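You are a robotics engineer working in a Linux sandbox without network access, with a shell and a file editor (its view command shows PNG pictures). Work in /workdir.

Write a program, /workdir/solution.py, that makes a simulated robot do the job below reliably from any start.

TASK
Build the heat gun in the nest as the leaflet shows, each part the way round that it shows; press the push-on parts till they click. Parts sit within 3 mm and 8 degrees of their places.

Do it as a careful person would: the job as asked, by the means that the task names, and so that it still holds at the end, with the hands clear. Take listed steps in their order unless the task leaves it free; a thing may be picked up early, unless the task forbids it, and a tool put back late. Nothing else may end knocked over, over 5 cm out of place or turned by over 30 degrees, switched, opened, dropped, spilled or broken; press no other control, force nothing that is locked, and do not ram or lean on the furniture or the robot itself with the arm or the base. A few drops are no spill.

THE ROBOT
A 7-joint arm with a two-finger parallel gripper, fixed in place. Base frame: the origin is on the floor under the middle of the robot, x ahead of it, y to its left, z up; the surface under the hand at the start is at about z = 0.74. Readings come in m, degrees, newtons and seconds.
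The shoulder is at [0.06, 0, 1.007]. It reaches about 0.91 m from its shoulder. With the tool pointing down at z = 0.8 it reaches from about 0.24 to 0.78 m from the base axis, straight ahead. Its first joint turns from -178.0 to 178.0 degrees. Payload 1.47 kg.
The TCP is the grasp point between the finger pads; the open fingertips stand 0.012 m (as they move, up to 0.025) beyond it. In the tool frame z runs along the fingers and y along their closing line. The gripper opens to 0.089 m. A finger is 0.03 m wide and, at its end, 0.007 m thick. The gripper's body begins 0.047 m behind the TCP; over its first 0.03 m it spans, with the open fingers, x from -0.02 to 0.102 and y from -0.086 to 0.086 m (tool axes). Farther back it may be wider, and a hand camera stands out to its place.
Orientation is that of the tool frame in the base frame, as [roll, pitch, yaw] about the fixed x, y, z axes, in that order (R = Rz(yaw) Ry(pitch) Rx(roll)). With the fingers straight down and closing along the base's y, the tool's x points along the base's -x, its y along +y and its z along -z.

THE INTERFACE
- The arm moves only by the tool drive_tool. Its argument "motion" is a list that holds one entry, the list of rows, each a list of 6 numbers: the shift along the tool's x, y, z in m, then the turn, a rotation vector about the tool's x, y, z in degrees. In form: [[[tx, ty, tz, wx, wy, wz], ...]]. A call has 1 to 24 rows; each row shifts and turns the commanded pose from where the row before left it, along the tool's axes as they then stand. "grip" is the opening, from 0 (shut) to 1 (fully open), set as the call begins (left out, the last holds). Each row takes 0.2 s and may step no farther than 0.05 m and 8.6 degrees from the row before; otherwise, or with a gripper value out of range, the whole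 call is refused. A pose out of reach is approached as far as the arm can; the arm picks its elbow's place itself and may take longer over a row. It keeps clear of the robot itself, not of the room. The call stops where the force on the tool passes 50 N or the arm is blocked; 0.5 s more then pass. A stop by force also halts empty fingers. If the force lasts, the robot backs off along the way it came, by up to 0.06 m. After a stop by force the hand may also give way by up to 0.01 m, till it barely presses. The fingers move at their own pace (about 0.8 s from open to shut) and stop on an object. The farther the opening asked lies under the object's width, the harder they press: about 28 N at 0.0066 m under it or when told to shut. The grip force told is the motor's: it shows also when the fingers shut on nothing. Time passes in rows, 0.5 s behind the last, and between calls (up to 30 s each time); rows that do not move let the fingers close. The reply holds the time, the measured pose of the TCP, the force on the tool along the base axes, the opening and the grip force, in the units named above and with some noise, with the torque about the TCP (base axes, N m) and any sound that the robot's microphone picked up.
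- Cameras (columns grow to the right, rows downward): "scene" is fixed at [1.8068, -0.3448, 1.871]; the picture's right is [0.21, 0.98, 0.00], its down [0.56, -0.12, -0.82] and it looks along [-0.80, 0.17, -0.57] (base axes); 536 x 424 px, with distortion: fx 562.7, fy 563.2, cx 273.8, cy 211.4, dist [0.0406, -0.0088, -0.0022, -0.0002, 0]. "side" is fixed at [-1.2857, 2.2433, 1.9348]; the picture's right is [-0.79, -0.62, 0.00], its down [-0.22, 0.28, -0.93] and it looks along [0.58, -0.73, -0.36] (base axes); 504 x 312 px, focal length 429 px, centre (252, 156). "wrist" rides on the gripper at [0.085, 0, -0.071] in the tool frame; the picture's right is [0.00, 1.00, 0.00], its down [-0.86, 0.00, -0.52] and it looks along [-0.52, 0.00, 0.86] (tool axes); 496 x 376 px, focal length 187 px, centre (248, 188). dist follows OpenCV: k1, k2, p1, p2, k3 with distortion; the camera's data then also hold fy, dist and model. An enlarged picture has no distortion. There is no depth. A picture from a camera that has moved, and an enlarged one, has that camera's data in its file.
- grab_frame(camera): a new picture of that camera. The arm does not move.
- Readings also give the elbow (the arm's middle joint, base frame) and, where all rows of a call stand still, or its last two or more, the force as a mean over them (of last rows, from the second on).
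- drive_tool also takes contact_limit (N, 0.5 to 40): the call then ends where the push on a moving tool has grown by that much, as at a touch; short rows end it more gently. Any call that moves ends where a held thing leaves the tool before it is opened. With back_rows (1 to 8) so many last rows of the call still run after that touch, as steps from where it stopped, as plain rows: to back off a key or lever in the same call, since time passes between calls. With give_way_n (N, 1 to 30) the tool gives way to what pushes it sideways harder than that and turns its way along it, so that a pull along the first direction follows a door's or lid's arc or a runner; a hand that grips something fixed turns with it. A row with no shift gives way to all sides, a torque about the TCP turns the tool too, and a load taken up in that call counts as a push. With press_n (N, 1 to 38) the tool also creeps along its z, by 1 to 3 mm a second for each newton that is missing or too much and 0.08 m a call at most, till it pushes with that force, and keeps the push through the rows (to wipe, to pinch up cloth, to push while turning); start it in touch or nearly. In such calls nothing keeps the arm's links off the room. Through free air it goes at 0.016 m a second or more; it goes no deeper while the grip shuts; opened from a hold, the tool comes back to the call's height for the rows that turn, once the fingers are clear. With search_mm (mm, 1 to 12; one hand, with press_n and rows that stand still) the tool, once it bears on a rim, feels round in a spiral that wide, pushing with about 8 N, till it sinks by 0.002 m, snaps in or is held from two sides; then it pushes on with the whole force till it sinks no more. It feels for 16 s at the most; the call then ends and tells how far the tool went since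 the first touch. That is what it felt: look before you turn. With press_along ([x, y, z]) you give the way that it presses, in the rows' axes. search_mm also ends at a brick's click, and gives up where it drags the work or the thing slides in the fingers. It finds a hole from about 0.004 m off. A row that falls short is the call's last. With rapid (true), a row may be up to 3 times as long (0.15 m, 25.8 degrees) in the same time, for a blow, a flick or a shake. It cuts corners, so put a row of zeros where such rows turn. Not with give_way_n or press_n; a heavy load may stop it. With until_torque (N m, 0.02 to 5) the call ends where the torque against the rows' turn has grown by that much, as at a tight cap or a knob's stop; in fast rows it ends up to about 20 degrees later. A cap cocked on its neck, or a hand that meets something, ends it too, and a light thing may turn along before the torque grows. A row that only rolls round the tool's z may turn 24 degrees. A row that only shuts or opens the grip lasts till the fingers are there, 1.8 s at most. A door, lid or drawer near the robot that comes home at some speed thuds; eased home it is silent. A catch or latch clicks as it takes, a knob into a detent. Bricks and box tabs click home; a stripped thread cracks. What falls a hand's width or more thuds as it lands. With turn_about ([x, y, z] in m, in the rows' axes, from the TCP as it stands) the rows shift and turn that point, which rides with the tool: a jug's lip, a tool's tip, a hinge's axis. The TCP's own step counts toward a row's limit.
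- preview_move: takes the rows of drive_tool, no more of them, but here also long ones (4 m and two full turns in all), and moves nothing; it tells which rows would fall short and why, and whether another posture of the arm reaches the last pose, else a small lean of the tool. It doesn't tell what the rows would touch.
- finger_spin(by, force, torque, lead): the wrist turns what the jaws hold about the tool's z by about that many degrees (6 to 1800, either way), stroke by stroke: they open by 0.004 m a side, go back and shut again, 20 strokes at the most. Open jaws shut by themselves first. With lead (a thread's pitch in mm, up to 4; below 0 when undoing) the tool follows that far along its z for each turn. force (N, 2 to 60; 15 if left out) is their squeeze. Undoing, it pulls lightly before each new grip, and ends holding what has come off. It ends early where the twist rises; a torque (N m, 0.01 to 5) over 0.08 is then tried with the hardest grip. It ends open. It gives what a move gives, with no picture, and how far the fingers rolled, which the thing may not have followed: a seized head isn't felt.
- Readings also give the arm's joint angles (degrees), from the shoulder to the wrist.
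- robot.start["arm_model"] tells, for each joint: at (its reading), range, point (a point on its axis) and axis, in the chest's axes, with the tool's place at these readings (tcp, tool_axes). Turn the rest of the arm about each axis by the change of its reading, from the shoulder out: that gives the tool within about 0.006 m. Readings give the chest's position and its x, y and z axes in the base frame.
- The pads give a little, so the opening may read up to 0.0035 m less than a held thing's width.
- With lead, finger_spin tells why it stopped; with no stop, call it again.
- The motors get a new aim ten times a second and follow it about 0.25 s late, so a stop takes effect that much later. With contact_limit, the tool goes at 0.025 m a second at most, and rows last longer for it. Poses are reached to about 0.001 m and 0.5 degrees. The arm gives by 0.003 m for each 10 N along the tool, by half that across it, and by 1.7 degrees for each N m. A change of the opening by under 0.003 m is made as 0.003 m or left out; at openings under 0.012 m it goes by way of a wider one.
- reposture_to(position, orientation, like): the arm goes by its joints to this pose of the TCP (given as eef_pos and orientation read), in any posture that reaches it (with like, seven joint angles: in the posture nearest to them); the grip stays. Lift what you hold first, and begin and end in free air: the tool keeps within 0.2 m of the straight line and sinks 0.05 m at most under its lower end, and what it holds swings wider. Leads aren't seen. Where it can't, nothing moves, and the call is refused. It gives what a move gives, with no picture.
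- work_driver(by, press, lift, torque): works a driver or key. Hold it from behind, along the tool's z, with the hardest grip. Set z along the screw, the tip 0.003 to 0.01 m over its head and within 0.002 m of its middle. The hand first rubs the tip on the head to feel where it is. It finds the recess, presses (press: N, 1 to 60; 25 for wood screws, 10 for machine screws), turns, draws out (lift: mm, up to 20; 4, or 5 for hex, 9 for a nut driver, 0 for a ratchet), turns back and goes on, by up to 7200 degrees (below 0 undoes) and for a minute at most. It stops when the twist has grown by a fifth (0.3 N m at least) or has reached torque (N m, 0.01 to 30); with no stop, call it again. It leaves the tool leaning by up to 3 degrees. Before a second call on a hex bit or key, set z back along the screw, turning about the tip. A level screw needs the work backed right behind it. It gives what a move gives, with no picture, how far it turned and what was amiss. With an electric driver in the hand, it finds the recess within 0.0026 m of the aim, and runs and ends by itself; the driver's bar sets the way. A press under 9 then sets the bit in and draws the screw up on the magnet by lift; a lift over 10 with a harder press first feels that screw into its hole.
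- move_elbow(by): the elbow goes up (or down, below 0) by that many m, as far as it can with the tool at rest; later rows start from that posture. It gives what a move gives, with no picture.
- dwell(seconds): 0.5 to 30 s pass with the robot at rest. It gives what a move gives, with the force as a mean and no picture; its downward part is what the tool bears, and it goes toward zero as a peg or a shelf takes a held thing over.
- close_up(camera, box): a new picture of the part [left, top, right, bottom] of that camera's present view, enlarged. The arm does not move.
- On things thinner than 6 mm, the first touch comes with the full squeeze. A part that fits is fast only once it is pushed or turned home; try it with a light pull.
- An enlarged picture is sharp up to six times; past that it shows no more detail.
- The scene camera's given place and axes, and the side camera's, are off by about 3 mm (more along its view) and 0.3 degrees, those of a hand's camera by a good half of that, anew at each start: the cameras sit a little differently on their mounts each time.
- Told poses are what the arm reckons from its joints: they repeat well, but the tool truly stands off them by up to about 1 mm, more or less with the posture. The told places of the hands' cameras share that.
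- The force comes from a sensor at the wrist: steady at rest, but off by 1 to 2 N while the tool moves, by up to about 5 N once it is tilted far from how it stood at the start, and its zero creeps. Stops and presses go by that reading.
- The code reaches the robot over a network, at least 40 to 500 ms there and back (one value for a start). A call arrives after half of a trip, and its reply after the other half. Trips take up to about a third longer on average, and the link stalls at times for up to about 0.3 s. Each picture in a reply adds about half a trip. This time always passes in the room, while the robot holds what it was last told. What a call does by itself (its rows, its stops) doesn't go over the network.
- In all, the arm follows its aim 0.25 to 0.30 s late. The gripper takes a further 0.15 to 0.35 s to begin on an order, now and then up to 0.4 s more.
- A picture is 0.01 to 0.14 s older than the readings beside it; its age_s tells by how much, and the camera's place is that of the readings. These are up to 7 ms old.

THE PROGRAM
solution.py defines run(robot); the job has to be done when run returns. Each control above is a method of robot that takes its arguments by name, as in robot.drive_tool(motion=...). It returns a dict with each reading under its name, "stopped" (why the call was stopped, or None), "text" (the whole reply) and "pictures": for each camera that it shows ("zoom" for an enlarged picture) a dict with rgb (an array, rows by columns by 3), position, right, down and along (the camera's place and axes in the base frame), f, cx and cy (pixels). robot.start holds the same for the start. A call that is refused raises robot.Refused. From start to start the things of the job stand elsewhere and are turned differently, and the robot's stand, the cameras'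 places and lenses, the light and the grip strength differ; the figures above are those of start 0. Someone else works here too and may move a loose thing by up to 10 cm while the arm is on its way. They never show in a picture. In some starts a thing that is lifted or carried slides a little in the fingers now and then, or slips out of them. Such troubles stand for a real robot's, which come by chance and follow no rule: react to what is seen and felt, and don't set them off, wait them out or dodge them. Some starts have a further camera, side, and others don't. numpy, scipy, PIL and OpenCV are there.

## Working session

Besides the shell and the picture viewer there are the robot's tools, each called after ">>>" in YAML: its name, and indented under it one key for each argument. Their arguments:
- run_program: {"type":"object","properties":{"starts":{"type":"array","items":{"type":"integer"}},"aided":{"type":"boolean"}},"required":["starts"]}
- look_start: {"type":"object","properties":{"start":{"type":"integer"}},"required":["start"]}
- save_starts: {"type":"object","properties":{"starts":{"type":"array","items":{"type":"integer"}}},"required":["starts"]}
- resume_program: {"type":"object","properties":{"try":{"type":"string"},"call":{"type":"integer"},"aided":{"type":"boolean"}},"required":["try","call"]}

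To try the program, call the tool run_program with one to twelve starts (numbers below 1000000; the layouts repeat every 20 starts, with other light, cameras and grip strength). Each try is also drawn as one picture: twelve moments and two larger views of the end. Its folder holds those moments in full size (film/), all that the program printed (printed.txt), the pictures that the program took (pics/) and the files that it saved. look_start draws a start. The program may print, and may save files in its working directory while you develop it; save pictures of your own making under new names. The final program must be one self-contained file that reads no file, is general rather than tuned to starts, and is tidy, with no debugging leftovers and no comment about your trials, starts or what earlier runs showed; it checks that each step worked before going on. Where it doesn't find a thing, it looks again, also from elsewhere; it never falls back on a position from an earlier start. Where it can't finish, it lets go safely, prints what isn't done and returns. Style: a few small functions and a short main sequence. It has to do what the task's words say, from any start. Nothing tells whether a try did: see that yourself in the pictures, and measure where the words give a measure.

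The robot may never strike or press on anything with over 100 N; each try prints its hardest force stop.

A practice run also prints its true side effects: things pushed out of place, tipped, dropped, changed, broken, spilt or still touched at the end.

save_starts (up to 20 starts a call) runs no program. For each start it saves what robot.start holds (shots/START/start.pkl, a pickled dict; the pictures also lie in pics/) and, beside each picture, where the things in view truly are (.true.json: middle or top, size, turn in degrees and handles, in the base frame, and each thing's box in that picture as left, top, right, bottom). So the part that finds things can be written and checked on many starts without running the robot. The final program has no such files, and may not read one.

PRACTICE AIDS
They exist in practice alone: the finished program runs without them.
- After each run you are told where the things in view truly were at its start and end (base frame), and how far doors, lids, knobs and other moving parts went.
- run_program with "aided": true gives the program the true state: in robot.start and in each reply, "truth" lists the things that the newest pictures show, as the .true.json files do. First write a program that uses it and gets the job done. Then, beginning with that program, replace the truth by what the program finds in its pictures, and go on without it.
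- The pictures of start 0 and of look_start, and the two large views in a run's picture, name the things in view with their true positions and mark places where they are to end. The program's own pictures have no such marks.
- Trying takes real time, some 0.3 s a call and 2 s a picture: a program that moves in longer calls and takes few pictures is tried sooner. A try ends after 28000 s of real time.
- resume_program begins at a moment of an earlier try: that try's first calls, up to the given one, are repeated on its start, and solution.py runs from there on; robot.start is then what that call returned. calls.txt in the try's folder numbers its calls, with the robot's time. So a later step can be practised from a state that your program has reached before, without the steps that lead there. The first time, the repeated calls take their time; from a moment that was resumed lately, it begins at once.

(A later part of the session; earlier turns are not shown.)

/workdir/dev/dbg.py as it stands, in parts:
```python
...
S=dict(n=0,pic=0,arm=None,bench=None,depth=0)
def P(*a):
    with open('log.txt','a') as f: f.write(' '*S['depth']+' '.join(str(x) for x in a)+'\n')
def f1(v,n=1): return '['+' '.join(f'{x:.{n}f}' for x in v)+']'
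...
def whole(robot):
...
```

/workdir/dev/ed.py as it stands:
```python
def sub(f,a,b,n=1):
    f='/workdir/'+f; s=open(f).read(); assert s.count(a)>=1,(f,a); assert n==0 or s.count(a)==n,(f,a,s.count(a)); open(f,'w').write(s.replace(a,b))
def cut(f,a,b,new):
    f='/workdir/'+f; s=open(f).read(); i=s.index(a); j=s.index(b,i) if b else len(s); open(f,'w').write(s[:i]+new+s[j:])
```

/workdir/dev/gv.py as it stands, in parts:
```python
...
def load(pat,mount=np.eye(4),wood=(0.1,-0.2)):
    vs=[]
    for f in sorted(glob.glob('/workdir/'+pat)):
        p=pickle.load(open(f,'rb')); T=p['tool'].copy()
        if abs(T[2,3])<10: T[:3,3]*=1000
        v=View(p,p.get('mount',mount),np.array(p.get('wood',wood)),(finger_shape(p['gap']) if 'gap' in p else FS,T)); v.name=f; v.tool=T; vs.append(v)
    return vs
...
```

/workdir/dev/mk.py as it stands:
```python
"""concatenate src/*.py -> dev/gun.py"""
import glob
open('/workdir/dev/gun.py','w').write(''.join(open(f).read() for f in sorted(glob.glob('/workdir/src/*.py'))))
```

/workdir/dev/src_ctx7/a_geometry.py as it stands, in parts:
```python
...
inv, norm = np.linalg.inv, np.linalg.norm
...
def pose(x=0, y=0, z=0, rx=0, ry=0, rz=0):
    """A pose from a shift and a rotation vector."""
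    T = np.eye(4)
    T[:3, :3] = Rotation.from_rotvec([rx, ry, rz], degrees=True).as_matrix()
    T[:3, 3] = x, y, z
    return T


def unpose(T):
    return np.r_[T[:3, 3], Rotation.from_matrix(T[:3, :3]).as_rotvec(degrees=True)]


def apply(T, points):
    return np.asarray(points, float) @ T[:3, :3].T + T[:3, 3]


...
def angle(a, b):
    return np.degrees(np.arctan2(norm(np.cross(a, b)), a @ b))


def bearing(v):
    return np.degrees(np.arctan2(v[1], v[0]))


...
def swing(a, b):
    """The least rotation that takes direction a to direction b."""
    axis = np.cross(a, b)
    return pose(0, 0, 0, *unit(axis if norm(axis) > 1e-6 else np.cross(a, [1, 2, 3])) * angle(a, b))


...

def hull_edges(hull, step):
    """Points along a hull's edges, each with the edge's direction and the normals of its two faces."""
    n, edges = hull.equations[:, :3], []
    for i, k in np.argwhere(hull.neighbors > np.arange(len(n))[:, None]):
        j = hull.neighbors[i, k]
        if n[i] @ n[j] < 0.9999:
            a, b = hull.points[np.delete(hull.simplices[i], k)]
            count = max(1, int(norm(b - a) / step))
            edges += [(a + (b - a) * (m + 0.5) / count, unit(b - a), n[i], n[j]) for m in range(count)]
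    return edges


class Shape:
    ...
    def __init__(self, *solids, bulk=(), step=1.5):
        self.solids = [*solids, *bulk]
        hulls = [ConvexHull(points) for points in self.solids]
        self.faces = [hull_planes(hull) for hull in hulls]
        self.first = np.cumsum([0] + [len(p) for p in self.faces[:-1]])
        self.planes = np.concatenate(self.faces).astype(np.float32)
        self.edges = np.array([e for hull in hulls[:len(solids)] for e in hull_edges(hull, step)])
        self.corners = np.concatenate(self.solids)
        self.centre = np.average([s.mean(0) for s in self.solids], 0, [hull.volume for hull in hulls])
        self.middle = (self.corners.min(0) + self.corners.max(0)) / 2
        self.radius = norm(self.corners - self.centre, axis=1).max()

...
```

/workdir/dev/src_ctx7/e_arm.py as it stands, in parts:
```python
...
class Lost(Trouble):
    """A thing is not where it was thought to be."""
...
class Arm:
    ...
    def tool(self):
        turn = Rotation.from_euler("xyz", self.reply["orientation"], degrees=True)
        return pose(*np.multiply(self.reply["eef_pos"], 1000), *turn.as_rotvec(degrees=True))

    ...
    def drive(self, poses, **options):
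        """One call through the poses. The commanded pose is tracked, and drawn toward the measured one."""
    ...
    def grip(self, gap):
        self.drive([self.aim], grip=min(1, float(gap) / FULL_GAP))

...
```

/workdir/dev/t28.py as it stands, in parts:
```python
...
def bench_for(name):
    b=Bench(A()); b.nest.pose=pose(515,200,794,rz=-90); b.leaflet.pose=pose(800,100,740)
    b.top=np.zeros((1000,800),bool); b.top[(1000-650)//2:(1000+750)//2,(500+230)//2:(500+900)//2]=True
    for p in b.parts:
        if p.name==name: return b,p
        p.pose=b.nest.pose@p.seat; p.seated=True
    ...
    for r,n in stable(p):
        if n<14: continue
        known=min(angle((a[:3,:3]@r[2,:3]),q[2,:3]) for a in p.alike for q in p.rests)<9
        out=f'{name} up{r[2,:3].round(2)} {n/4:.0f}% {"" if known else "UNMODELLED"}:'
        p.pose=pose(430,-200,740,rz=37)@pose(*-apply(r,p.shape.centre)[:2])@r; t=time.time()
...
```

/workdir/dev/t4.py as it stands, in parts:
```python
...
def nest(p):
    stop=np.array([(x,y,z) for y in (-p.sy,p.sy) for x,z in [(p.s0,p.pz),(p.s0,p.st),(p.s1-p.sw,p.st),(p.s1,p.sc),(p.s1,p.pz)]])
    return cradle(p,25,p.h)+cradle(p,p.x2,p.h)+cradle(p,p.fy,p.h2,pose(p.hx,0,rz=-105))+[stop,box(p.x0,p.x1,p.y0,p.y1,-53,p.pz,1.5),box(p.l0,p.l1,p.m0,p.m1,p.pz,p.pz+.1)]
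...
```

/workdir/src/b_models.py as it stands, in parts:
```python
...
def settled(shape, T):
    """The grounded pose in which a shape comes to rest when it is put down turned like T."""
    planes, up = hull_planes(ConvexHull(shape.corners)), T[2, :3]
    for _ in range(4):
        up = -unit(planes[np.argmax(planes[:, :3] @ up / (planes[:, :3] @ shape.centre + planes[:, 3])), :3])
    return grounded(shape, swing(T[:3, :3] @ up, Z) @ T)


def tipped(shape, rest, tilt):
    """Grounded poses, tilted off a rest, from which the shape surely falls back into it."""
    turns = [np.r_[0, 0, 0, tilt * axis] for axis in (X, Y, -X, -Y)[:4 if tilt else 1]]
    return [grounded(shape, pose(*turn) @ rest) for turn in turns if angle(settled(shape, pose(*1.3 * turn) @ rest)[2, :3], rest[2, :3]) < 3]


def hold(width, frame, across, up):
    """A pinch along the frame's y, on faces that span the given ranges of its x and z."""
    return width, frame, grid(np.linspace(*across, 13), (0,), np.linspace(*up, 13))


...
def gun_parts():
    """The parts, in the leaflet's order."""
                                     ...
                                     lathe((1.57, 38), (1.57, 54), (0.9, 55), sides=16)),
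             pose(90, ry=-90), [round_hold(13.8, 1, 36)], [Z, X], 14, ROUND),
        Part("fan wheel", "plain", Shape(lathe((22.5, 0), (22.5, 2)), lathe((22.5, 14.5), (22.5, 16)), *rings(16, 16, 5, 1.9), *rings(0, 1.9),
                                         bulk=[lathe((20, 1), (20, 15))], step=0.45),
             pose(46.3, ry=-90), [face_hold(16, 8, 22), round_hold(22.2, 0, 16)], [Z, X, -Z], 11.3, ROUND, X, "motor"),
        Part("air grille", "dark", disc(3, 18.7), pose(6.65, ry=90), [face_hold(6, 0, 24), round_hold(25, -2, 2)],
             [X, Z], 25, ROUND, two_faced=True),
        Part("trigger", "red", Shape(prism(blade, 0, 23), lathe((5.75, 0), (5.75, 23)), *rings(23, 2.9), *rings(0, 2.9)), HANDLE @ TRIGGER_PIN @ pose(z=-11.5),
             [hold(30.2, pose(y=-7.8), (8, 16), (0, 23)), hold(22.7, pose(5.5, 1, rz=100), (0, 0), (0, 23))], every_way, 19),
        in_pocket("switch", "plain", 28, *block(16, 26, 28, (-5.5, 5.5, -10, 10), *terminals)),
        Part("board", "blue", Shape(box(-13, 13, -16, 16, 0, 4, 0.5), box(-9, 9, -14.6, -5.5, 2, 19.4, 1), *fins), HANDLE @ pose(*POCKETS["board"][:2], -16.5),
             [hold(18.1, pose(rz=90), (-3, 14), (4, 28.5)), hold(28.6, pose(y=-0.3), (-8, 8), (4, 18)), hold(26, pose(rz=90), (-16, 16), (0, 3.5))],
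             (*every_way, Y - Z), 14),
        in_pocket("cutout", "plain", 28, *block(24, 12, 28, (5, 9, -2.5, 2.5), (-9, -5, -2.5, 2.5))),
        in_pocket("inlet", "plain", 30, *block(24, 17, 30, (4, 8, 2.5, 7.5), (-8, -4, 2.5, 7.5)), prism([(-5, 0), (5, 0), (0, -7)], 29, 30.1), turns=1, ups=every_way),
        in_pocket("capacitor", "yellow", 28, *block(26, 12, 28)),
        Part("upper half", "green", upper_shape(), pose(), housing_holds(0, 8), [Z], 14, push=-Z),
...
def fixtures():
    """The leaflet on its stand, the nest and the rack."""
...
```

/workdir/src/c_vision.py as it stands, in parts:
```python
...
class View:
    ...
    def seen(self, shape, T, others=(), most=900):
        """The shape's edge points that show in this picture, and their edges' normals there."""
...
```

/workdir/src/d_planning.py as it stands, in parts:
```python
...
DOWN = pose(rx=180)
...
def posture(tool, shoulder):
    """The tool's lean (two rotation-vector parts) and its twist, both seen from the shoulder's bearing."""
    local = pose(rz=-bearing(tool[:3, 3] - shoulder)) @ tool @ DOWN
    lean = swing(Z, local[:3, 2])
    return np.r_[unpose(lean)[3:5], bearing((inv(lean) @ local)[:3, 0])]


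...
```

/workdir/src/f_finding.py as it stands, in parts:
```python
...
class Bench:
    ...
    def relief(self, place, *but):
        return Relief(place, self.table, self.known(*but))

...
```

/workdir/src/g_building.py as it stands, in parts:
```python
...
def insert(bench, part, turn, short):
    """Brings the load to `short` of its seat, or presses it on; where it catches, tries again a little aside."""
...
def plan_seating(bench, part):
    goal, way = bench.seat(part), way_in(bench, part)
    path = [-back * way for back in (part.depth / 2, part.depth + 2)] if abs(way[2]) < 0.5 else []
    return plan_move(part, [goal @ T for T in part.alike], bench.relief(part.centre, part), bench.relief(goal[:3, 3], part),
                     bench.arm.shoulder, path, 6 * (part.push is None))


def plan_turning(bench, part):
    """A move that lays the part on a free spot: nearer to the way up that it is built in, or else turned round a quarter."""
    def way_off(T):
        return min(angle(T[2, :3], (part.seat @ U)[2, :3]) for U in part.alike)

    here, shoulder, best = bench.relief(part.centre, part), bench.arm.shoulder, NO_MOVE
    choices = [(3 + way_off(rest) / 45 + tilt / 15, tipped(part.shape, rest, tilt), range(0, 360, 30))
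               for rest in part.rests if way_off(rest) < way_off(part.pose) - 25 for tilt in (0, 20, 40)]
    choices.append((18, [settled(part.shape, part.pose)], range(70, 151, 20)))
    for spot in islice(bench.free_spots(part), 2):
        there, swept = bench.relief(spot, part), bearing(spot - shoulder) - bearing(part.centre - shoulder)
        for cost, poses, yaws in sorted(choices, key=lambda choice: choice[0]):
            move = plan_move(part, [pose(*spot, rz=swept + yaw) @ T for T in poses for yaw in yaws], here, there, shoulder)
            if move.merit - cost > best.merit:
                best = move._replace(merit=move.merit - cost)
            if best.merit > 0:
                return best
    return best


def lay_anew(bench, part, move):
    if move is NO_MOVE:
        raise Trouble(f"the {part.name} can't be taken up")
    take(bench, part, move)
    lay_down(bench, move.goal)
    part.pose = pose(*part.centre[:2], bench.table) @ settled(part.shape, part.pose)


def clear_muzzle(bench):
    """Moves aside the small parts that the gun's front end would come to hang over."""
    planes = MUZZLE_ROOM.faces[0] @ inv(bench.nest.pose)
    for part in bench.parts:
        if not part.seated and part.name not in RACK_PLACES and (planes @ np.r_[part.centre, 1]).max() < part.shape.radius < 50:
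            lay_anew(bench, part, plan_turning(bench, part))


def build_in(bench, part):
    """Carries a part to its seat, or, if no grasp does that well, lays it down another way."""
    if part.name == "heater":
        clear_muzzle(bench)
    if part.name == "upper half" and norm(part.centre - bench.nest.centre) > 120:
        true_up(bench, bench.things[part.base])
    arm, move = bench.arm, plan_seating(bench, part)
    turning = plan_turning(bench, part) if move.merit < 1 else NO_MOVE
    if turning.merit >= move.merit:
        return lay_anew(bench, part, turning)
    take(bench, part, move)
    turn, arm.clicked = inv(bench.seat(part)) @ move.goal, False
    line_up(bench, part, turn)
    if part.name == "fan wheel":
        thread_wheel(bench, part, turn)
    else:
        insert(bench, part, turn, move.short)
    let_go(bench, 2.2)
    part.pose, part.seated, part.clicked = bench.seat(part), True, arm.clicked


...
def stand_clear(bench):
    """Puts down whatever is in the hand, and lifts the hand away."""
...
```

```bash
cd /workdir && python - <<'E'
import sys; sys.path.insert(0,'dev')
from ed import *
A='src/a_geometry.py'
sub(A,'def hull_edges(','''def centroid(hull):
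    inner = hull.points.mean(0)
    cones = hull.points[hull.simplices] - inner
    return inner + np.average(cones.sum(1) / 4, 0, np.abs(np.linalg.det(cones)))


def hull_edges(''')
sub(A,'[s.mean(0) for s in self.solids], 0,','[centroid(hull) for hull in hulls], 0,')
B='src/b_models.py'
sub(B,'hold(22.7, pose(5.5, 1, rz=100), (0, 0), (0, 23))], every_way, 19)','hold(22.7, pose(5.5, 1, rz=100), (0, 0), (0, 23)),\n              hold(23, pose(z=11.5, rx=90), (6, 16), (-6, 21))], every_way, 19)')
G='src/g_building.py'
cut(G,'def plan_turning(','    for spot in islice','''def ways_to_lay(part):
    """Ways to lay a part down, each as a cost, poses and yaws: righted, on another side, or just turned round."""
    def way_off(T):
        return min(angle(T[2, :3], (part.seat @ U)[2, :3]) for U in part.alike)

    same = min([part.pose @ U for U in part.alike], key=lambda T: round(abs(T[2, 1]), 1))
    ways = [(18, [settled(part.shape, same)], range(120, 241, 30))]
    for rest, tilt in product(part.rests, (0, 15, 25, 35)):
        gain = way_off(same) - way_off(rest)
        if gain > 25 or part.turns == 1 and gain > -15 and angle(rest[2, :3], same[2, :3]) > 30:
            ways.append((3 + way_off(rest) / 45 + tilt / 15 + 10 * (gain < 25), tipped(part.shape, rest, tilt), range(0, 360, 30)))
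    return sorted(ways, key=lambda way: way[0])


def plan_turning(bench, part):
    """The best move that lays the part on a free spot."""
    here, shoulder, best = bench.relief(part.centre, part), bench.arm.shoulder, NO_MOVE
''')
sub(G,'in sorted(choices, key=lambda choice: choice[0]):','in ways_to_lay(part):')
E
cd dev; sed -i 's/if n<14: continue/if n<14 or "half" in name and not known: continue/' t28.py
(python t28.py "lower half" heater "vane ring" motor "fan wheel" "air grille" trigger switch > /tmp/a.txt & python t28.py board cutout inlet capacitor "upper half" "heat shield" nozzle knob "grip pad" > /tmp/b.txt; wait; cat /tmp/a.txt /tmp/b.txt)
```

```text
board up[ 0. -0.  1.] 26% : seat m10.8 w18.1 sh0.7 1s
board up[-0.99 -0.   -0.16] 24% : ->[-0. -0.  1.] tip15 m0.2 seat m10.9 w18.1 sh0.7 4s
board up[ 0.99  0.   -0.16] 15% : ->[0. 0. 1.] tip0 m0.4 seat m10.9 w18.1 sh0.7 2s
board up[ 0.   -1.   -0.08] 12% : ->[-0. -0.  1.] tip25 m4.2 seat m10.9 w18.1 sh0.7 4s
board up[ 0.    1.   -0.09] 11% : ->[0. 0. 1.] tip0 m5.3 seat m10.9 w18.1 sh0.7 2s
board up[ 0. -0. -1.] 6% : ->[-0.   1.  -0.1] tip0 m4.2 seat m1.7 w18.1 sh4.7 4s
board up[-0.    0.65 -0.76] 6% : ->[-0.   1.  -0.1] tip0 m6.5 seat m1.7 w18.1 sh4.7 5s
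cutout up[ 0. -1.  0.] 62% : ->[-0.  0.  1.] tip15 m2.4 seat m6.5 w24 sh1.3 4s
cutout up[-1. -0.  0.] 23% : ->[0. 0. 1.] tip0 m6.0 seat m6.5 w24 sh1.3 5s
cutout up[ 0. -0.  1.] 8% : seat m6.6 w24 sh1.3 3s
cutout up[-0. -0. -1.] 7% : ->[ 1. -0.  0.] tip0 m4.0 ->[ 1. -0.  0.] tip0 m-3.6 ->[0. 0. 1.] tip0 m5.9 seat m6.5 w24 sh1.3 14s
inlet up[ 0. -1.  0.] 26% : ->[ 0. -0.  1.] tip15 m4.4 seat m13.9 w24 sh0.3 2s
inlet up[ 0.  1. -0.] 26% : seat m1.1 w24 sh3.8 1s
inlet up[-1. -0.  0.] 20% : seat m7.4 w17 sh0.0 1s
inlet up[ 1. -0.  0.] 12% : ->[0. 0. 1.] tip15 m4.8 seat m14.2 w24 sh0.3 2s
inlet up[ 0. -0.  1.] 9% : seat m13.8 w24 sh0.3 1s
inlet up[-0.  0. -1.] 8% : ->[ 1. -0.  0.] tip0 m3.9 ->[ 1. -0.  0.] tip0 m-3.6 seat m4.9 w17 sh1.6 15s
capacitor up[ 0. -1.  0.] 64% : ->[-0.  0.  1.] tip15 m2.4 seat m4.9 w26 sh1.3 4s
capacitor up[-1. -0. -0.] 20% : ->[0. 0. 1.] tip0 m6.0 seat m4.9 w26 sh1.3 4s
capacitor up[ 0. -0.  1.] 8% : seat m5.1 w26 sh1.3 2s
capacitor up[-0. -0. -1.] 7% : ->[ 1. -0.  0.] tip0 m4.0 ->[ 1. -0.  0.] tip0 m-3.6 ->[0. 0. 1.] tip0 m6.0 seat m4.9 w26 sh1.3 15s
upper half up[-0.08  0.05 -1.  ] 52% UNMODELLED: ->[-0.1  0.1 -1. ] tip0 m-6.9 ->[-0.1  0.1 -1. ] tip0 m-6.8 ->[-0.1  0.1 -1. ] tip0 m-6.8 ->[-0.1  0.1 -1. ] tip0 m-6.8 ->[-0.1  0.1 -1. ] tip0 m-6.8 LOOP!!! 29s
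heat shield up[ 0.19 -0.97 -0.16] 65% : seat m9.7 w57.0 sh0.0 1s
heat shield up[ 0. -0.  1.] 22% : seat m5.2 w57.0 sh0.0 4s
heat shield up[-0. -0. -1.] 13% : ->[ 1.  -0.  -0.2] tip0 m5.3 seat m10.1 w57.0 sh0.0 27s
nozzle up[ 0.77  0.52 -0.36] 44% : seat m10.2 w39.6 sh0.0 1s
nozzle up[ 0.2  -0.98  0.  ] 36% UNMODELLED: seat m11.4 w39.6 sh0.0 1s
nozzle up[ 0. -0.  1.] 19% : seat m5.8 w39.6 sh0.0 4s
knob up[ 0.83  0.56 -0.  ] 49% : ->[-0.  0.  1.] tip25 m-0.9 seat m10.6 w22 sh0.0 30s
knob up[-0. -0. -1.] 26% : ->[ 1.  0. -0.] tip15 m-3.0 ->[ 1. -0.  0.] tip0 m-8.4 ->[ 0. -0.  1.] tip35 m0.7 seat m10.6 w22 sh0.0 75s
knob up[ 0. -0.  1.] 25% : seat m10.6 w22 sh0.0 2s
grip pad up[ 0.  0. -1.] 38% : ->[ 1. -0. -0.] tip0 m-5.7 ->[-0. -0.  1.] tip15 m2.8 seat m10.1 w64 sh0.0 22s
grip pad up[ 0. -0.  1.] 36% : seat m10.1 w23 sh0.0 2s
grip pad up[-1. -0.  0.] 22% : ->[-0. -0.  1.] tip15 m2.8 seat m10.1 w64 sh0.0 8sTraceback (most recent call last):
  File "/workdir/dev/t28.py", line 24, in <module>
    if n<14 or "half" in name and not known: continue
                                      ^^^^^
NameError: name 'known' is not defined. Did you mean: 'grown'?
```

```bash
cd /workdir/dev && python - <<'E'
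s=open('t28.py').read()
s=s.replace('        if n<14 or "half" in name and not known: continue\n','').replace("        out=f'{name} up","        if n<14 or 'half' in name and not known: continue\n        out=f'{name} up")
open('t28.py','w').write(s)
E
cat src_ctx7/*.py > /tmp/oldgun.py && python - <<'E'
import sys; sys.path.insert(0,'/tmp')
from gv import *
import oldgun
for a,b in zip(oldgun.gun_parts()+list(oldgun.fixtures()),gun_parts()+list(fixtures())):
    print(a.name,a.shape.centre,b.shape.centre,round(a.shape.radius),round(b.shape.radius),[round(angle(r[2,:3],q[2,:3]),1) for r,q in zip(a.rests,b.rests)],[round(r[2,3]-q[2,3],1) for r,q in zip(a.rests,b.rests)])
E
(python t28.py "lower half" heater "vane ring" motor "upper half" > /tmp/a.txt & python t28.py trigger switch  "air grille" > /tmp/b.txt; wait; cat /tmp/a.txt /tmp/b.txt)
```

```text
lower half [ 82.3  -48.71 -16.07] [ 82.3  -48.71 -16.79] 130 130 [np.float64(0.0)] [np.float64(0.0)]
heater [-0.    0.   62.95] [ 0.   -0.   62.95] 67 67 [np.float64(0.0)] [np.float64(-0.0)]
vane ring [-0.  0. -0.] [-0.  0. -0.] 25 25 [np.float64(0.0), np.float64(0.0)] [np.float64(0.0), np.float64(0.0)]
motor [-0.    0.   23.09] [-0.    0.   19.02] 32 36 [np.float64(0.0), np.float64(0.0)] [np.float64(0.0), np.float64(0.0)]
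fan wheel [-0.    0.    7.82] [0.   0.   7.82] 24 24 [np.float64(0.0), np.float64(0.0), np.float64(0.0)] [np.float64(0.0), np.float64(0.0), np.float64(-0.0)]
air grille [-0. -0. -0.] [-0. -0.  0.] 25 25 [np.float64(0.0), np.float64(0.0)] [np.float64(0.0), np.float64(0.0)]
trigger [ 8.9  -6.57 11.5 ] [ 9.39 -7.12 11.5 ] 23 23 [np.float64(0.0), np.float64(0.0), np.float64(0.0), np.float64(0.0), np.float64(0.0), np.float64(0.0)] [np.float64(0.0), np.float64(-0.0), np.float64(-0.0), np.float64(-0.0), np.float64(-0.0), np.float64(0.0)]
switch [ 0.    0.   18.57] [ 0.    0.   14.29] 24 21 [np.float64(0.0), np.float64(0.0), np.float64(0.0), np.float64(0.0)] [np.float64(0.0), np.float64(-0.0), np.float64(-0.0), np.float64(-0.0)]
board [ 0.   -0.73 12.15] [-0.   -0.73  9.53] 24 26 [np.float64(0.0), np.float64(0.0), np.float64(0.0), np.float64(0.0), np.float64(0.0), np.float64(0.0)] [np.float64(0.0), np.float64(0.0), np.float64(0.0), np.float64(-0.0), np.float64(-0.0), np.float64(-0.0)]
cutout [-0.    0.   18.39] [-0.    0.   14.02] 23 19 [np.float64(0.0), np.float64(0.0), np.float64(0.0), np.float64(0.0)] [np.float64(0.0), np.float64(-0.0), np.float64(-0.0), np.float64(-0.0)]
inlet [-0.    0.01 19.73] [-0.    0.01 15.05] 25 21 [np.float64(0.0), np.float64(0.0), np.float64(0.0), np.float64(0.0), np.float64(0.0), np.float64(0.0)] [np.float64(0.0), np.float64(-0.0), np.float64(-0.0), np.float64(-0.0), np.float64(-0.0), np.float64(-0.0)]
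capacitor [ 0.    0.   18.33] [ 0.    0.   13.94] 23 20 [np.float64(0.0), np.float64(0.0), np.float64(0.0), np.float64(0.0)] [np.float64(0.0), np.float64(-0.0), np.float64(-0.0), np.float64(-0.0)]
upper half [ 85.19 -31.94  16.53] [ 85.19 -31.94  12.34] 139 138 [np.float64(0.0)] [np.float64(0.0)]
heat shield [-0.    0.   20.48] [-0.    0.   20.79] 35 35 [np.float64(0.0), np.float64(0.0), np.float64(0.0)] [np.float64(0.0), np.float64(0.0), np.float64(-0.0)]
nozzle [-0.  -0.  20.3] [-0.    0.   16.13] 34 38 [np.float64(0.0), np.float64(0.0)] [np.float64(-0.0), np.float64(0.0)]
knob [-0.    0.    8.89] [-0.    0.    6.92] 14 13 [np.float64(0.0), np.float64(0.0), np.float64(0.0)] [np.float64(0.0), np.float64(-0.0), np.float64(-0.0)]
grip pad [0.   0.   6.53] [-0.    0.    5.28] 35 34 [np.float64(0.0), np.float64(0.0), np.float64(0.0)] [np.float64(0.0), np.float64(-0.0), np.float64(-0.0)]
leaflet [128.66   0.   162.63] [127.11   0.    96.18] 297 288 [np.float64(0.0)] [np.float64(-1.0)]
nest [ 78.33 -63.99 -43.89] [ 78.32 -63.99 -45.51] 164 164 [np.float64(0.0)] [np.float64(0.0)]
rack [-6.45 -6.83  8.57] [-6.45 -6.83  6.56] 113 113 [np.float64(0.0)] [np.float64(-0.0)]
Still running in the background as job /tmp/bash_jobs.1000/05377d0ceeab (pid 7831).
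```

```bash
cat /tmp/a.txt /tmp/b.txt; ps aux | grep t28 | head
```

```text
lower half up[ 0. -0.  1.] 57% : seat m12.4 w42 sh0.0 1s
heater up[ 0.19 -0.98 -0.03] 96% : seat m12.3 w34.9 sh0.0 1s
vane ring up[ 0. -0.  1.] 89% : ->[ 1. -0.  0.] tip0 m-6.0 seat m10.9 w8 sh1.1 81s
vane ring up[-0.92 -0.38  0.  ] 11% : seat m10.1 w8 sh1.5 7s
motor up[ 0.2  -0.98  0.  ] 91% : seat m4.3 w27.6 sh3.7 2s
motor up[ 0. -0.  1.] 9% : seat m2.2 w27.6 sh4.8 7s
upper half up[ 0. -0.  1.] 45% : seat m6.3 w58 sh0.0 1s
trigger up[-0.98 -0.17  0.  ] 29% : ->[-1.  -0.2 -0. ] tip0 m-3.7 ->[-0. -0.  1.] tip25 m-2.5 seat m10.7 w22.7 sh0.3 51s
trigger up[-0. -0.  1.] 17% : seat m10.7 w30.2 sh1.3 1s
trigger up[-0. -0. -1.] 17% : ->[ 0.9  0.4 -0. ] tip25 m1.3 ->[ 0.9  0.4 -0. ] tip0 m-4.0 ->[ 0.9  0.4 -0. ] tip0 m-4.0 ->[ 0.9  0.4 -0. ] tip0 m-4.0 ->[ 0.9  0.4 -0. ] tip0 m-4.0 LOOP!!! 84s
trigger up[ 0.9   0.44 -0.  ] 16% : ->[ 0.9  0.4 -0. ] tip0 m-4.4 ->[ 0.9  0.4 -0. ] tip0 m-3.9 ->[ 0.9  0.4 -0. ] tip0 m-3.9 ->[ 0.9  0.4 -0. ] tip0 m-3.9 ->[ 0.9  0.4 -0. ] tip0 m-3.9 LOOP!!! 88s
trigger up[0.06 1.   0.  ] 9% : ->[ 0.1  1.  -0. ] tip0 m-4.1 ->[ 0.1  1.  -0. ] tip0 m-4.1 ->[ 0.1  1.  -0. ] tip0 m-4.1 ->[ 0.1  1.  -0. ] tip0 m-4.1 ->[ 0.1  1.  -0. ] tip0 m-4.1 LOOP!!! 113s
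trigger up[-0. -1.  0.] 7% : ->[-0. -1. -0.] tip0 m-3.6 ->[-0. -1. -0.] tip0 m-3.6 ->[ 0. -1. -0.] tip0 m-3.6 ->[-0. -1. -0.] tip0 m-3.6 ->[ 0. -1. -0.] tip0 m-3.6 LOOP!!! 88s
trigger up[ 0.18 -0.98  0.  ] 5% UNMODELLED: ->[ 0.2 -1.   0. ] tip0 m-3.6 ->[ 0.2 -1.   0. ] tip0 m-3.6 ->[ 0.2 -1.   0. ] tip0 m-3.6 ->[ 0.2 -1.   0. ] tip0 m-3.6 ->[ 0.2 -1.   0. ] tip0 m-3.6 LOOP!!! 92s
switch up[ 1.  0. -0.] 53% : ->[0. 0. 1.] tip0 m5.4 seat m12.0 w26 sh1.2 3s
switch up[ 0. -1.  0.] 26% : ->[-0.  0.  1.] tip15 m4.4 seat m12.0 w26 sh1.2 3s
switch up[ 0. -0.  1.] 11% : seat m11.9 w26 sh1.2 1s
switch up[ 0.  0. -1.] 9% : ->[-0.  1. -0.] tip0 m4.0 ->[0. 0. 1.] tip0 m5.8 seat m11.8 w26 sh1.2 4s
agent     7981  0.0  0.0   4320  2700 ?        S    13:28   0:00 grep t28
```

```bash
pkill -f t28.py; cd /workdir && python - <<'E'
import sys; sys.path.insert(0,'dev')
from ed import *
sub('src/g_building.py','ways = [(18, [settled','ways = [(24, [settled')
sub('src/a_geometry.py','Rotation.from_rotvec([rx, ry, rz], degrees=True).as_matrix()','cv2.Rodrigues(np.radians(np.array([rx, ry, rz], float)))[0]')
sub('src/d_planning.py','''    lean = swing(Z, local[:3, 2])
    return np.r_[unpose(lean)[3:5], bearing((inv(lean) @ local)[:3, 0])]''','''    (xx, yx, zx), (xy, yy, zy), (_, _, zz) = local[:3, :3]
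    lean = np.degrees(np.arctan2(np.hypot(zx, zy), zz)) / (np.hypot(zx, zy) + 1e-12)
    return np.array([-zy * lean, zx * lean, bearing((xx + yy, xy - yx))])''')
E
cd dev && python - <<'E'
import sys; sys.path.insert(0,'/tmp')
from t28 import *
import oldgun,cProfile,pstats
rng=np.random.default_rng(0)
for i in range(5):
    T=pose(400,rng.normal()*200,800,*rng.normal(size=2)*30,0)@pose(rz=rng.uniform(-180,180))@DOWN
    print(posture(T,A.shoulder)-oldgun.posture(T,A.shoulder))
b,p=bench_for('fan wheel'); p.pose=pose(430,-200,740,rz=37)@p.rests[0]
pr=cProfile.Profile(); pr.enable(); m=plan_seating(b,p); u=plan_turning(b,p); pr.disable(); print(m.merit,u.merit)
pstats.Stats(pr).sort_stats('cumtime').print_stats(14)
E
```

```text
[0. 0. 0.]
[-0.  0.  0.]
[ 0. -0.  0.]
[-0. -0. -0.]
[ 0.  0. -0.]
-inf 2.838902731777012
         392740 function calls (392724 primitive calls) in 28.525 seconds

   Ordered by: cumulative time
   List reduced from 195 to 14 due to restriction <14>

   ncalls  tottime  percall  cumtime  percall filename:lineno(function)
        2    0.112    0.056   27.897   13.949 /workdir/dev/gun.py:789(plan_move)
     2735   10.892    0.004   26.206    0.010 /workdir/dev/gun.py:713(overlap)
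      596    0.132    0.000   21.862    0.037 /workdir/dev/gun.py:781(release_cost)
        1    0.002    0.002   17.538   17.538 /workdir/dev/gun.py:1398(plan_seating)
    13675    0.101    0.000   12.120    0.001 /workdir/dev/gun.py:390(sample)
        1    0.001    0.001   10.987   10.987 /workdir/dev/gun.py:1419(plan_turning)
    13675    9.278    0.001    9.278    0.001 {remap}
      147    0.061    0.000    4.737    0.032 /workdir/dev/gun.py:771(pick_cost)
    35335    2.957    0.000    2.957    0.000 {method 'astype' of 'numpy.ndarray' objects}
    26159    2.526    0.000    2.526    0.000 {method 'reduce' of 'numpy.ufunc' objects}
    16789    0.083    0.000    2.512    0.000 {method 'max' of 'numpy.ndarray' objects}
        6    0.006    0.001    0.703    0.117 /workdir/dev/gun.py:690(__init__)
        4    0.002    0.000    0.438    0.110 /workdir/dev/gun.py:990(relief)
```

```bash
cd /workdir && cat >> dev/dbg.py <<'E'
TN={'lower half':'lower housing half','heater':'heater cartridge','motor':'fan motor','switch':'trigger switch','board':'speed board','cutout':'ceramic cutout','inlet':'mains inlet','capacitor':'block capacitor','upper half':'upper housing half','nozzle':'spot nozzle','knob':'heat knob'}
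def droptest(robot,names=None,lo=.15,hi=.8):
    """practice only: opens the hand during each part's first carry, to exercise the recovery"""
    rng=np.random.default_rng(int(abs(robot.start['eef_pos'][0]*1e4))+int(time.time())%1000); dropped=set()
    fo=gun.Arm.follow
    def follow(a,poses,**k):
        if a.load and a.load.name not in dropped and len(poses)>12 and not k and (names is None or a.load.name in names):
            dropped.add(a.load.name); n=int(len(poses)*rng.uniform(lo,hi)); part=a.load; S['watch']=TN.get(part.name,part.name)
            m=max(1,n-20); fo(a,poses[:m]); fo(a,poses[m:n]) if n>m else 0
            a.load=None; a.drive(poses[n:n+2],grip=min(1,(a.gap+14)/88.8)); a.grip(0); a.load=part
            P('TESTDROP',part.name,f'row {n}/{len(poses)}','gun frame',f1(apply(inv(S['bench'].nest.pose)@a.tool@a.held,part.shape.centre),0)); raise gun.Lost(part)
        return fo(a,poses,**k)
    gun.Arm.follow=follow
    cu=robot.close_up
    class R2:
        start=robot.start; Refused=robot.Refused
        def __getattr__(s,n): return getattr(robot,n)
        def close_up(s,**k):
            r=cu(**k)
            for t in r.get('truth') or []:
                if t.get('name')==S.get('watch') and str(t.get('centre'))!=S.get('last'):
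                    S['last']=str(t.get('centre')); P('TRUTH',t['name'],t.get('centre'),t.get('yaw'),t.get('size'))
            return r
    fp=gun.fit_part; seen=set()
    def fit_part(b,p):
        if p.name in seen: return
        seen.add(p.name); t=S['n']
        try: fp(b,p); P('RESULT',p.name,'ok',S['n']-t)
        except gun.Hopeless as e:
            P('RESULT',p.name,'FAILED',e)
            if p.name in ('lower half','heater','motor','upper half'): raise
            gun.stand_clear(b); del b.things[p.name]; b.parts.remove(p)
        S['watch']=None
    gun.fit_part=fit_part
    whole(R2())
E
python - <<'E'
import json,glob
print(open(glob.glob('/workdir/shots/0/pics/*wrist.true.json')[0]).read()[:700])
E
cat > solution.py <<'E'
import sys; sys.path.insert(0,'/workdir/dev')
from dbg import *
def run(robot): droptest(robot,[p.name for p in gun_parts() if 'half' not in p.name])
E
python -c "import solution"
```

```text
{"time_s": 0.0, "things": [{"name": "lower housing half", "centre": [0.522, -0.114, 0.758], "size": [0.189, 0.199, 0.036], "yaw": 105.0, "tilt": 0, "foot_top_z": [0.74, 0.776], "box": [9, 86, 116, 191]}, {"name": "air grille", "centre": [0.54, -0.386, 0.774], "size": [0.05, 0.05, 0.006], "yaw": 5.0, "tilt": 90, "foot_top_z": [0.749, 0.799]}, {"name": "vane ring", "centre": [0.543, -0.43, 0.774], "size": [0.05, 0.05, 0.008], "yaw": 2.0, "tilt": 90, "foot_top_z": [0.749, 0.799]}, {"name": "heater cartridge", "centre": [0.605, -0.365, 0.772], "size": [0.043, 0.043, 0.128], "yaw": -2.0, "tilt": 90, "foot_top_z": [0.75, 0.793], "box": [0, 174, 31, 193]}, {"name": "fan motor", "centre": [0.318, -0
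```

```bash
cd /workdir && sed -i "s/t.get('yaw'),t.get('size'))/'yaw',t.get('yaw'),'tilt',t.get('tilt'),t.get('foot_top_z'))/" dev/dbg.py
```

```text
(no output)
```

>>> run_program:
  starts: [9,14]
  aided: true

```text
start 9: the program ran to its end; ended at 500 s after 288 calls; force stops 0; side effects: none; picture: runs/038_start9/film.png
truly, at the start (base frame, m): lower housing half middle [0.387, -0.228, 0.758], turned -91.0 degrees; air grille middle [0.563, -0.403, 0.774], turned -2.0 degrees; vane ring middle [0.561, -0.447, 0.774], turned -5.0 degrees; heater cartridge middle [0.63, -0.39, 0.772], turned -9.0 degrees; fan motor middle [0.531, -0.215, 0.767], turned -126.0 degrees; ceramic cutout middle [0.39, 0.162, 0.754], turned 6.0 degrees; trigger switch middle [0.624, 0.004, 0.754], turned 144.0 degrees; speed board middle [0.291, 0.342, 0.754], turned 4.0 degrees; block capacitor middle [0.537, 0.131, 0.754], turned -170.0 degrees; mains inlet middle [0.442, 0.152, 0.755], turned 52.0 degrees; trigger middle [0.262, 0.094, 0.751], turned 98.0 degrees; fan wheel middle [0.622, -0.137, 0.748], turned 67.0 degrees; upper housing half middle [0.546, 0.346, 0.759], turned 73.0 degrees; heat shield middle [0.567, -0.336, 0.778], turned -93.0 degrees; spot nozzle middle [0.386, -0.444, 0.755], turned -162.0 degrees; grip pad middle [0.573, -0.562, 0.745], turned -56.0 degrees
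truly, at the end (base frame, m): lower housing half middle [0.444, 0.004, 0.783], turned -91.0 degrees; air grille middle [0.564, -0.403, 0.774], turned -77.0 degrees; vane ring middle [0.561, -0.447, 0.774], turned -19.0 degrees; heater cartridge middle [0.515, -0.04, 0.802], turned 27.0 degrees; fan motor middle [0.318, -0.136, 0.754], turned -143.0 degrees; ceramic cutout middle [0.39, 0.162, 0.754], turned 6.0 degrees; trigger switch middle [0.624, 0.004, 0.754], turned 144.0 degrees; speed board middle [0.291, 0.342, 0.754], turned 4.0 degrees; block capacitor middle [0.537, 0.131, 0.754], turned -170.0 degrees; mains inlet middle [0.442, 0.152, 0.755], turned 52.0 degrees; trigger middle [0.262, 0.094, 0.751], turned 98.0 degrees; fan wheel middle [0.622, -0.137, 0.748], turned 67.0 degrees; upper housing half middle [0.546, 0.346, 0.759], turned 73.0 degrees; heat shield middle [0.567, -0.336, 0.778], turned -89.0 degrees; spot nozzle middle [0.386, -0.444, 0.755], turned -162.0 degrees; grip pad middle [0.573, -0.562, 0.745], turned -56.0 degrees
Stopped: not found: heater. Not fitted: heater, vane ring, motor, fan wheel, air grille, trigger, switch, board, cutout, inlet, capacitor, upper half, heat shield, nozzle, knob, grip pad

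start 14: the program ran to its end; ended at 732 s after 348 calls; force stops 0; side effects: none; picture: runs/038_start14/film.png
truly, at the start (base frame, m): lower housing half middle [0.582, -0.239, 0.758], turned 1.0 degrees; heater cartridge middle [0.668, -0.445, 0.772], turned 14.0 degrees; fan motor middle [0.416, -0.304, 0.767], turned 49.0 degrees; ceramic cutout middle [0.425, 0.132, 0.754], turned -63.0 degrees; trigger switch middle [0.437, 0.34, 0.754], turned -7.0 degrees; speed board middle [0.675, 0.006, 0.754], turned 178.0 degrees; block capacitor middle [0.339, -0.164, 0.754], turned 129.0 degrees; mains inlet middle [0.537, 0.133, 0.755], turned -129.0 degrees; trigger middle [0.627, 0.139, 0.751], turned -24.0 degrees; fan wheel middle [0.464, -0.507, 0.748], turned -169.0 degrees; upper housing half middle [0.588, 0.33, 0.759], turned -172.0 degrees; heat shield middle [0.589, -0.42, 0.778], turned -70.0 degrees; spot nozzle middle [0.456, -0.413, 0.755], turned -75.0 degrees; grip pad middle [0.397, -0.413, 0.745], turned 5.0 degrees; heat knob middle [0.333, -0.462, 0.747], turned 68.0 degrees
truly, at the end (base frame, m): lower housing half middle [0.494, -0.045, 0.783], turned -90.0 degrees; air grille middle [0.611, -0.483, 0.774], turned -54.0 degrees; vane ring middle [0.626, -0.525, 0.774], turned 17.0 degrees; heater cartridge middle [1.003, -0.406, 0.193], turned 116.0 degrees; fan motor middle [0.416, -0.304, 0.767], turned 49.0 degrees; trigger switch middle [0.437, 0.34, 0.754], turned -7.0 degrees; speed board middle [0.675, 0.006, 0.754], turned 178.0 degrees; mains inlet middle [0.537, 0.133, 0.755], turned -129.0 degrees; trigger middle [0.627, 0.139, 0.751], turned -24.0 degrees; fan wheel middle [0.464, -0.507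, 0.748], turned -169.0 degrees; upper housing half middle [0.588, 0.33, 0.759], turned -172.0 degrees; heat shield middle [0.589, -0.42, 0.778], turned -64.0 degrees; spot nozzle middle [0.456, -0.413, 0.755], turned -75.0 degrees; grip pad middle [0.397, -0.413, 0.745], turned 5.0 degrees; parts rest middle [0.633, -0.46, 0.751], turned -71.0 degrees
Stopped: the heater could not be fitted. Not fitted: heater, vane ring, motor, fan wheel, air grille, trigger, switch, board, cutout, inlet, capacitor, upper half, heat shield, nozzle, knob, grip pad
```

```bash
cd /workdir && for s in 9 14; do echo == $s; grep -E "TESTDROP|TRUTH|RESULT|!!|plan |search|> (recover|lay_anew|clear)|layT|fit heater|fit motor|heard|stopped" runs/038_start$s/log.txt | awk '/plan lower/{f=1} f' | cut -c1-230; done
```

```text
== 9
   plan lower half 0.6s merit 12.7 w42 spread 6.0 short 0.0 tip [70.1 -96.6 -12.0] z [0.00 0.00 -1.00] x [0.26 0.97 0.00] pick [0 0 17] place [-0 0 -20]
RESULT lower half ok 25
  > clear_muzzle 
    plan motor 1.7s merit 7.6 w27.6 spread 6.0 short 0.0 tip [359.6 -124.2 -48.0] z [-0.35 -0.37 -0.86] x [0.60 0.62 -0.51] pick [-59 -8 -82] place [3 30 -5]
   > lay_anew motor
      fit motor [111, 113] [0.90 -0.44 1.53 -0.06 -0.33 3.11] score 0.70 [0.76 0.66]
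     #120 t297 2r [-3.4 15.1 8.1] {'grip': 0.468} -> [407.7 -266.7 878.3] F[0.0 0.7 -0.8] M[-0.06 0.04 0.02] J[-2 -0 10 83] g41.6/0 heard: thud
     TESTDROP motor row 18/24 gun frame [358 -116 66]
     !! lay_down the motor is not where it was
    !! lay_anew the motor is not where it was
   !! clear_muzzle the motor is not where it was
  !! build_in the motor is not where it was
 > recover 
  TRUTH fan motor [0.318, -0.136, 0.754] yaw -143.0 tilt 90 [0.739, 0.769]
  search motor 128 0.66 [322.7 -142.2 753.6]
  > clear_muzzle 
   plan heater 5.8s merit 9.7 w34.9 spread 2.5 short 0.0 tip [238.7 0.4 -14.9] z [0.17 -0.01 -0.99] x [0.99 0.00 0.17] pick [-8 -6 -55] place [-10 -3 -73]
    fit heater [130, 132] [-0.47 0.25 0.50 0.05 0.35 0.29] score 0.67 [0.66 0.67]
    TESTDROP heater row 14/18 gun frame [100 2 73]
    !! sight the heater is not where it was
   !! line_up the heater is not where it was
  !! build_in the heater is not where it was
 > recover 
  TRUTH heater cartridge [0.515, -0.04, 0.802] yaw 27.0 tilt 99 [0.765, 0.838]
  search heater 143 0.42 [516.3 -10.1 868.8]
RESULT heater FAILED not found: heater
== 14
   plan lower half 0.5s merit 12.6 w42 spread 6.0 short 0.0 tip [70.1 -96.6 -12.0] z [0.00 0.00 -1.00] x [0.26 0.97 0.00] pick [0 0 104] place [0 0 -12]
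RESULT lower half ok 27
  > clear_muzzle 
   plan heater 4.9s merit -5.3 w34.9 spread 6.0 short 4.4 tip [206.0 0.0 -5.5] z [0.34 -0.01 -0.94] x [0.94 0.00 0.34] pick [1 -25 -36] place [-19 -6 -74]
   plan heater 0.4s merit 10.8 w34.9 spread 6.0 short 0.0 tip [-193.9 -180.0 -44.3] z [-0.15 -0.28 -0.95] x [-0.45 -0.83 0.32] pick [-11 -16 -35] place [16 8 116]
   plan heater NONE 0.1s
    fit heater [128, 130] [-1.21 -0.82 0.56 0.55 -1.12 0.04] score 0.73 [0.73 0.72]
    #137 t384 2r [-34.8 -13.9 -9.2] {'grip': 0.545} -> [671.7 -429.4 889.0] F[0.4 -1.4 -0.7] M[0.17 0.05 0.03] J[-40 41 20 44] g48.8/0 heard: thud
    #138 t386 1r [0.0 0.0 -0.0] {'grip': 0.0} -> [671.8 -429.3 889.2] F[0.6 -1.4 -0.6] M[0.17 0.07 0.03] J[-40 41 20 44] g0.0/22 heard: thud, thud
    TESTDROP heater row 3/18 gun frame [454 105 74]
    !! sight the heater is not where it was
   !! line_up the heater is not where it was
  !! build_in the heater is not where it was
 > recover 
  TRUTH heater cartridge [1.003, -0.406, 0.193] yaw 116.0 tilt 92 [0.161, 0.225]
  search heater 262 0.37 [652.7 -653.4 759.4]
  > clear_muzzle 
   plan heater NONE 0.1s
   plan heater NONE 0.1s
   plan heater NONE 0.0s
  > lay_anew heater
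   !! lay_anew the heater can't be taken up
  !! build_in the heater can't be taken up
 > recover 
  !! recover the arm was stopped on its way
 > recover 
  !! recover the arm was stopped on its way
 > recover 
  !! recover the arm was stopped on its way
 > recover 
  !! recover the arm was stopped on its way
 > recover 
  !! recover the arm was stopped on its way
 > recover 
  !! recover the arm was stopped on its way
 > recover 
  !! recover the arm was stopped on its way
RESULT heater FAILED the heater could not be fitted
```

View /workdir/runs/038_start14/film.png

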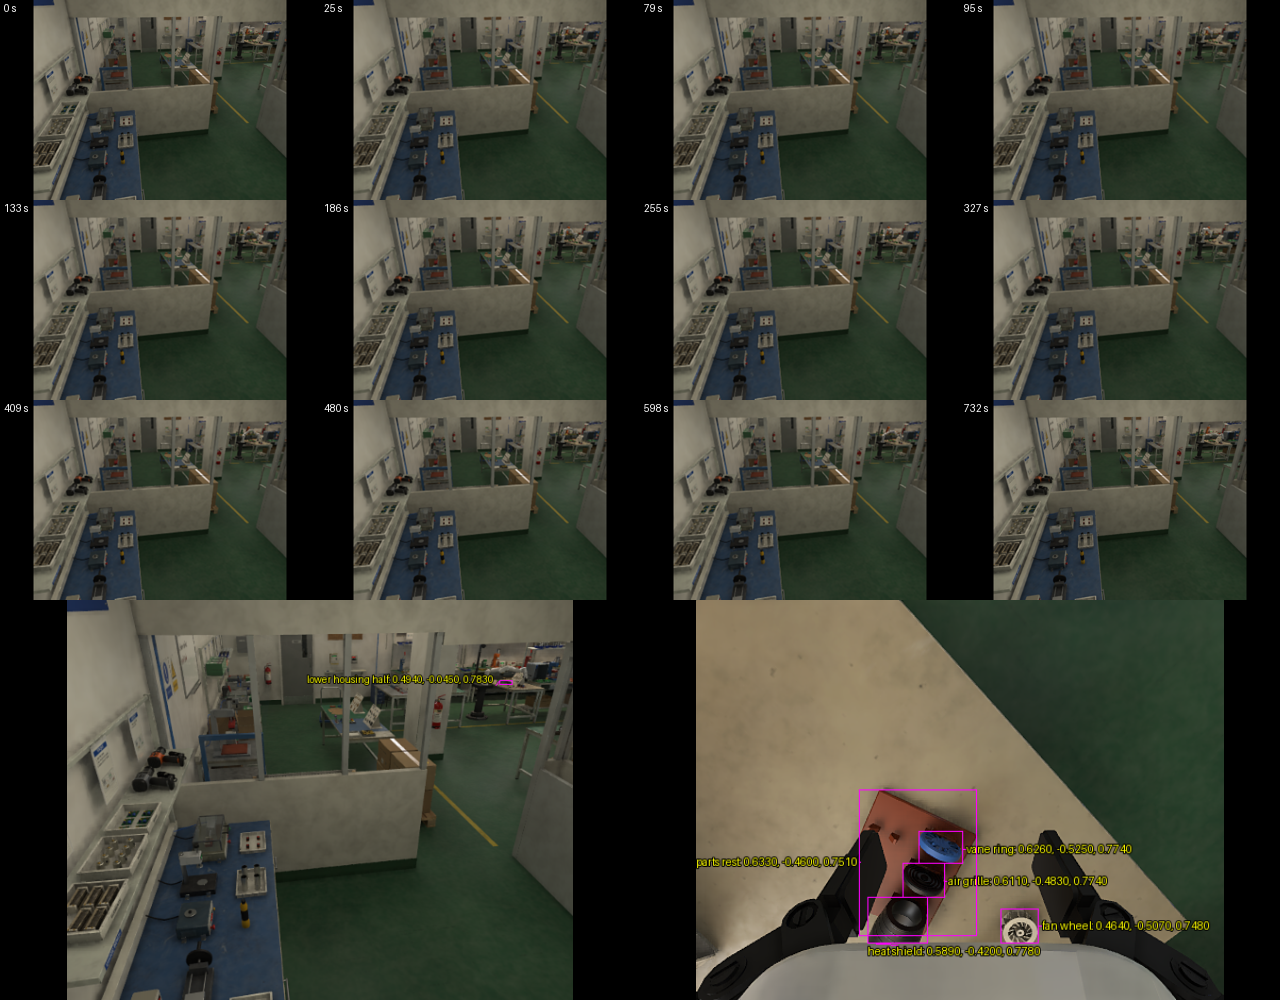

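```bash
cd /workdir && python - <<'E'
import sys; sys.path.insert(0,'dev')
from ed import *
G='src/g_building.py'
sub(G,'def ways_to_lay(part):\n    """Ways to lay a part down, each as a cost, poses and yaws: righted, on another side, or just turned round."""','def ways_to_lay(part, keeping):\n    """Ways to lay a part down, each as a cost, poses and yaws: righted, on another side, or, at the cost `keeping`, just turned round."""')
sub(G,'ways = [(24, [settled','ways = [(keeping, [settled')
sub(G,'def plan_turning(bench, part):','def plan_turning(bench, part, keeping):')
sub(G,'in ways_to_lay(part):','in ways_to_lay(part, keeping):')
sub(G,'lay_anew(bench, part, plan_turning(bench, part))','lay_anew(bench, part, plan_turning(bench, part, 0))')
sub(G,'turning = plan_turning(bench, part) if','turning = plan_turning(bench, part, 10 if part.origin is None else 24) if')
sub('dev/t28.py','plan_turning(b,p)','plan_turning(b,p,24)')
sub('dev/dbg.py',"n=int(len(poses)*rng.uniform(lo,hi)); part=a.load;","""part=a.load
            G=[apply(inv(S['bench'].nest.pose)@T@a.held,part.shape.centre) for T in poses]
            ok=[i for i in range(2,len(poses)-3) if not(-70<G[min(i+3,len(G)-1)][0]<280 and -240<G[min(i+3,len(G)-1)][1]<100)] if clear else range(int(lo*len(poses)),int(hi*len(poses)))
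            n=int(rng.choice(list(ok) or [2]));""")
sub('dev/dbg.py',"lo=.15,hi=.8)","lo=.15,hi=.8,clear=False)")
E
cat > solution.py <<'E'
import sys; sys.path.insert(0,'/workdir/dev')
from dbg import *
def run(robot): droptest(robot,[p.name for p in gun_parts() if 'half' not in p.name and p.name not in ('heater','motor')],clear=True)
E
python -c "import solution"
```

```text
(no output)
```

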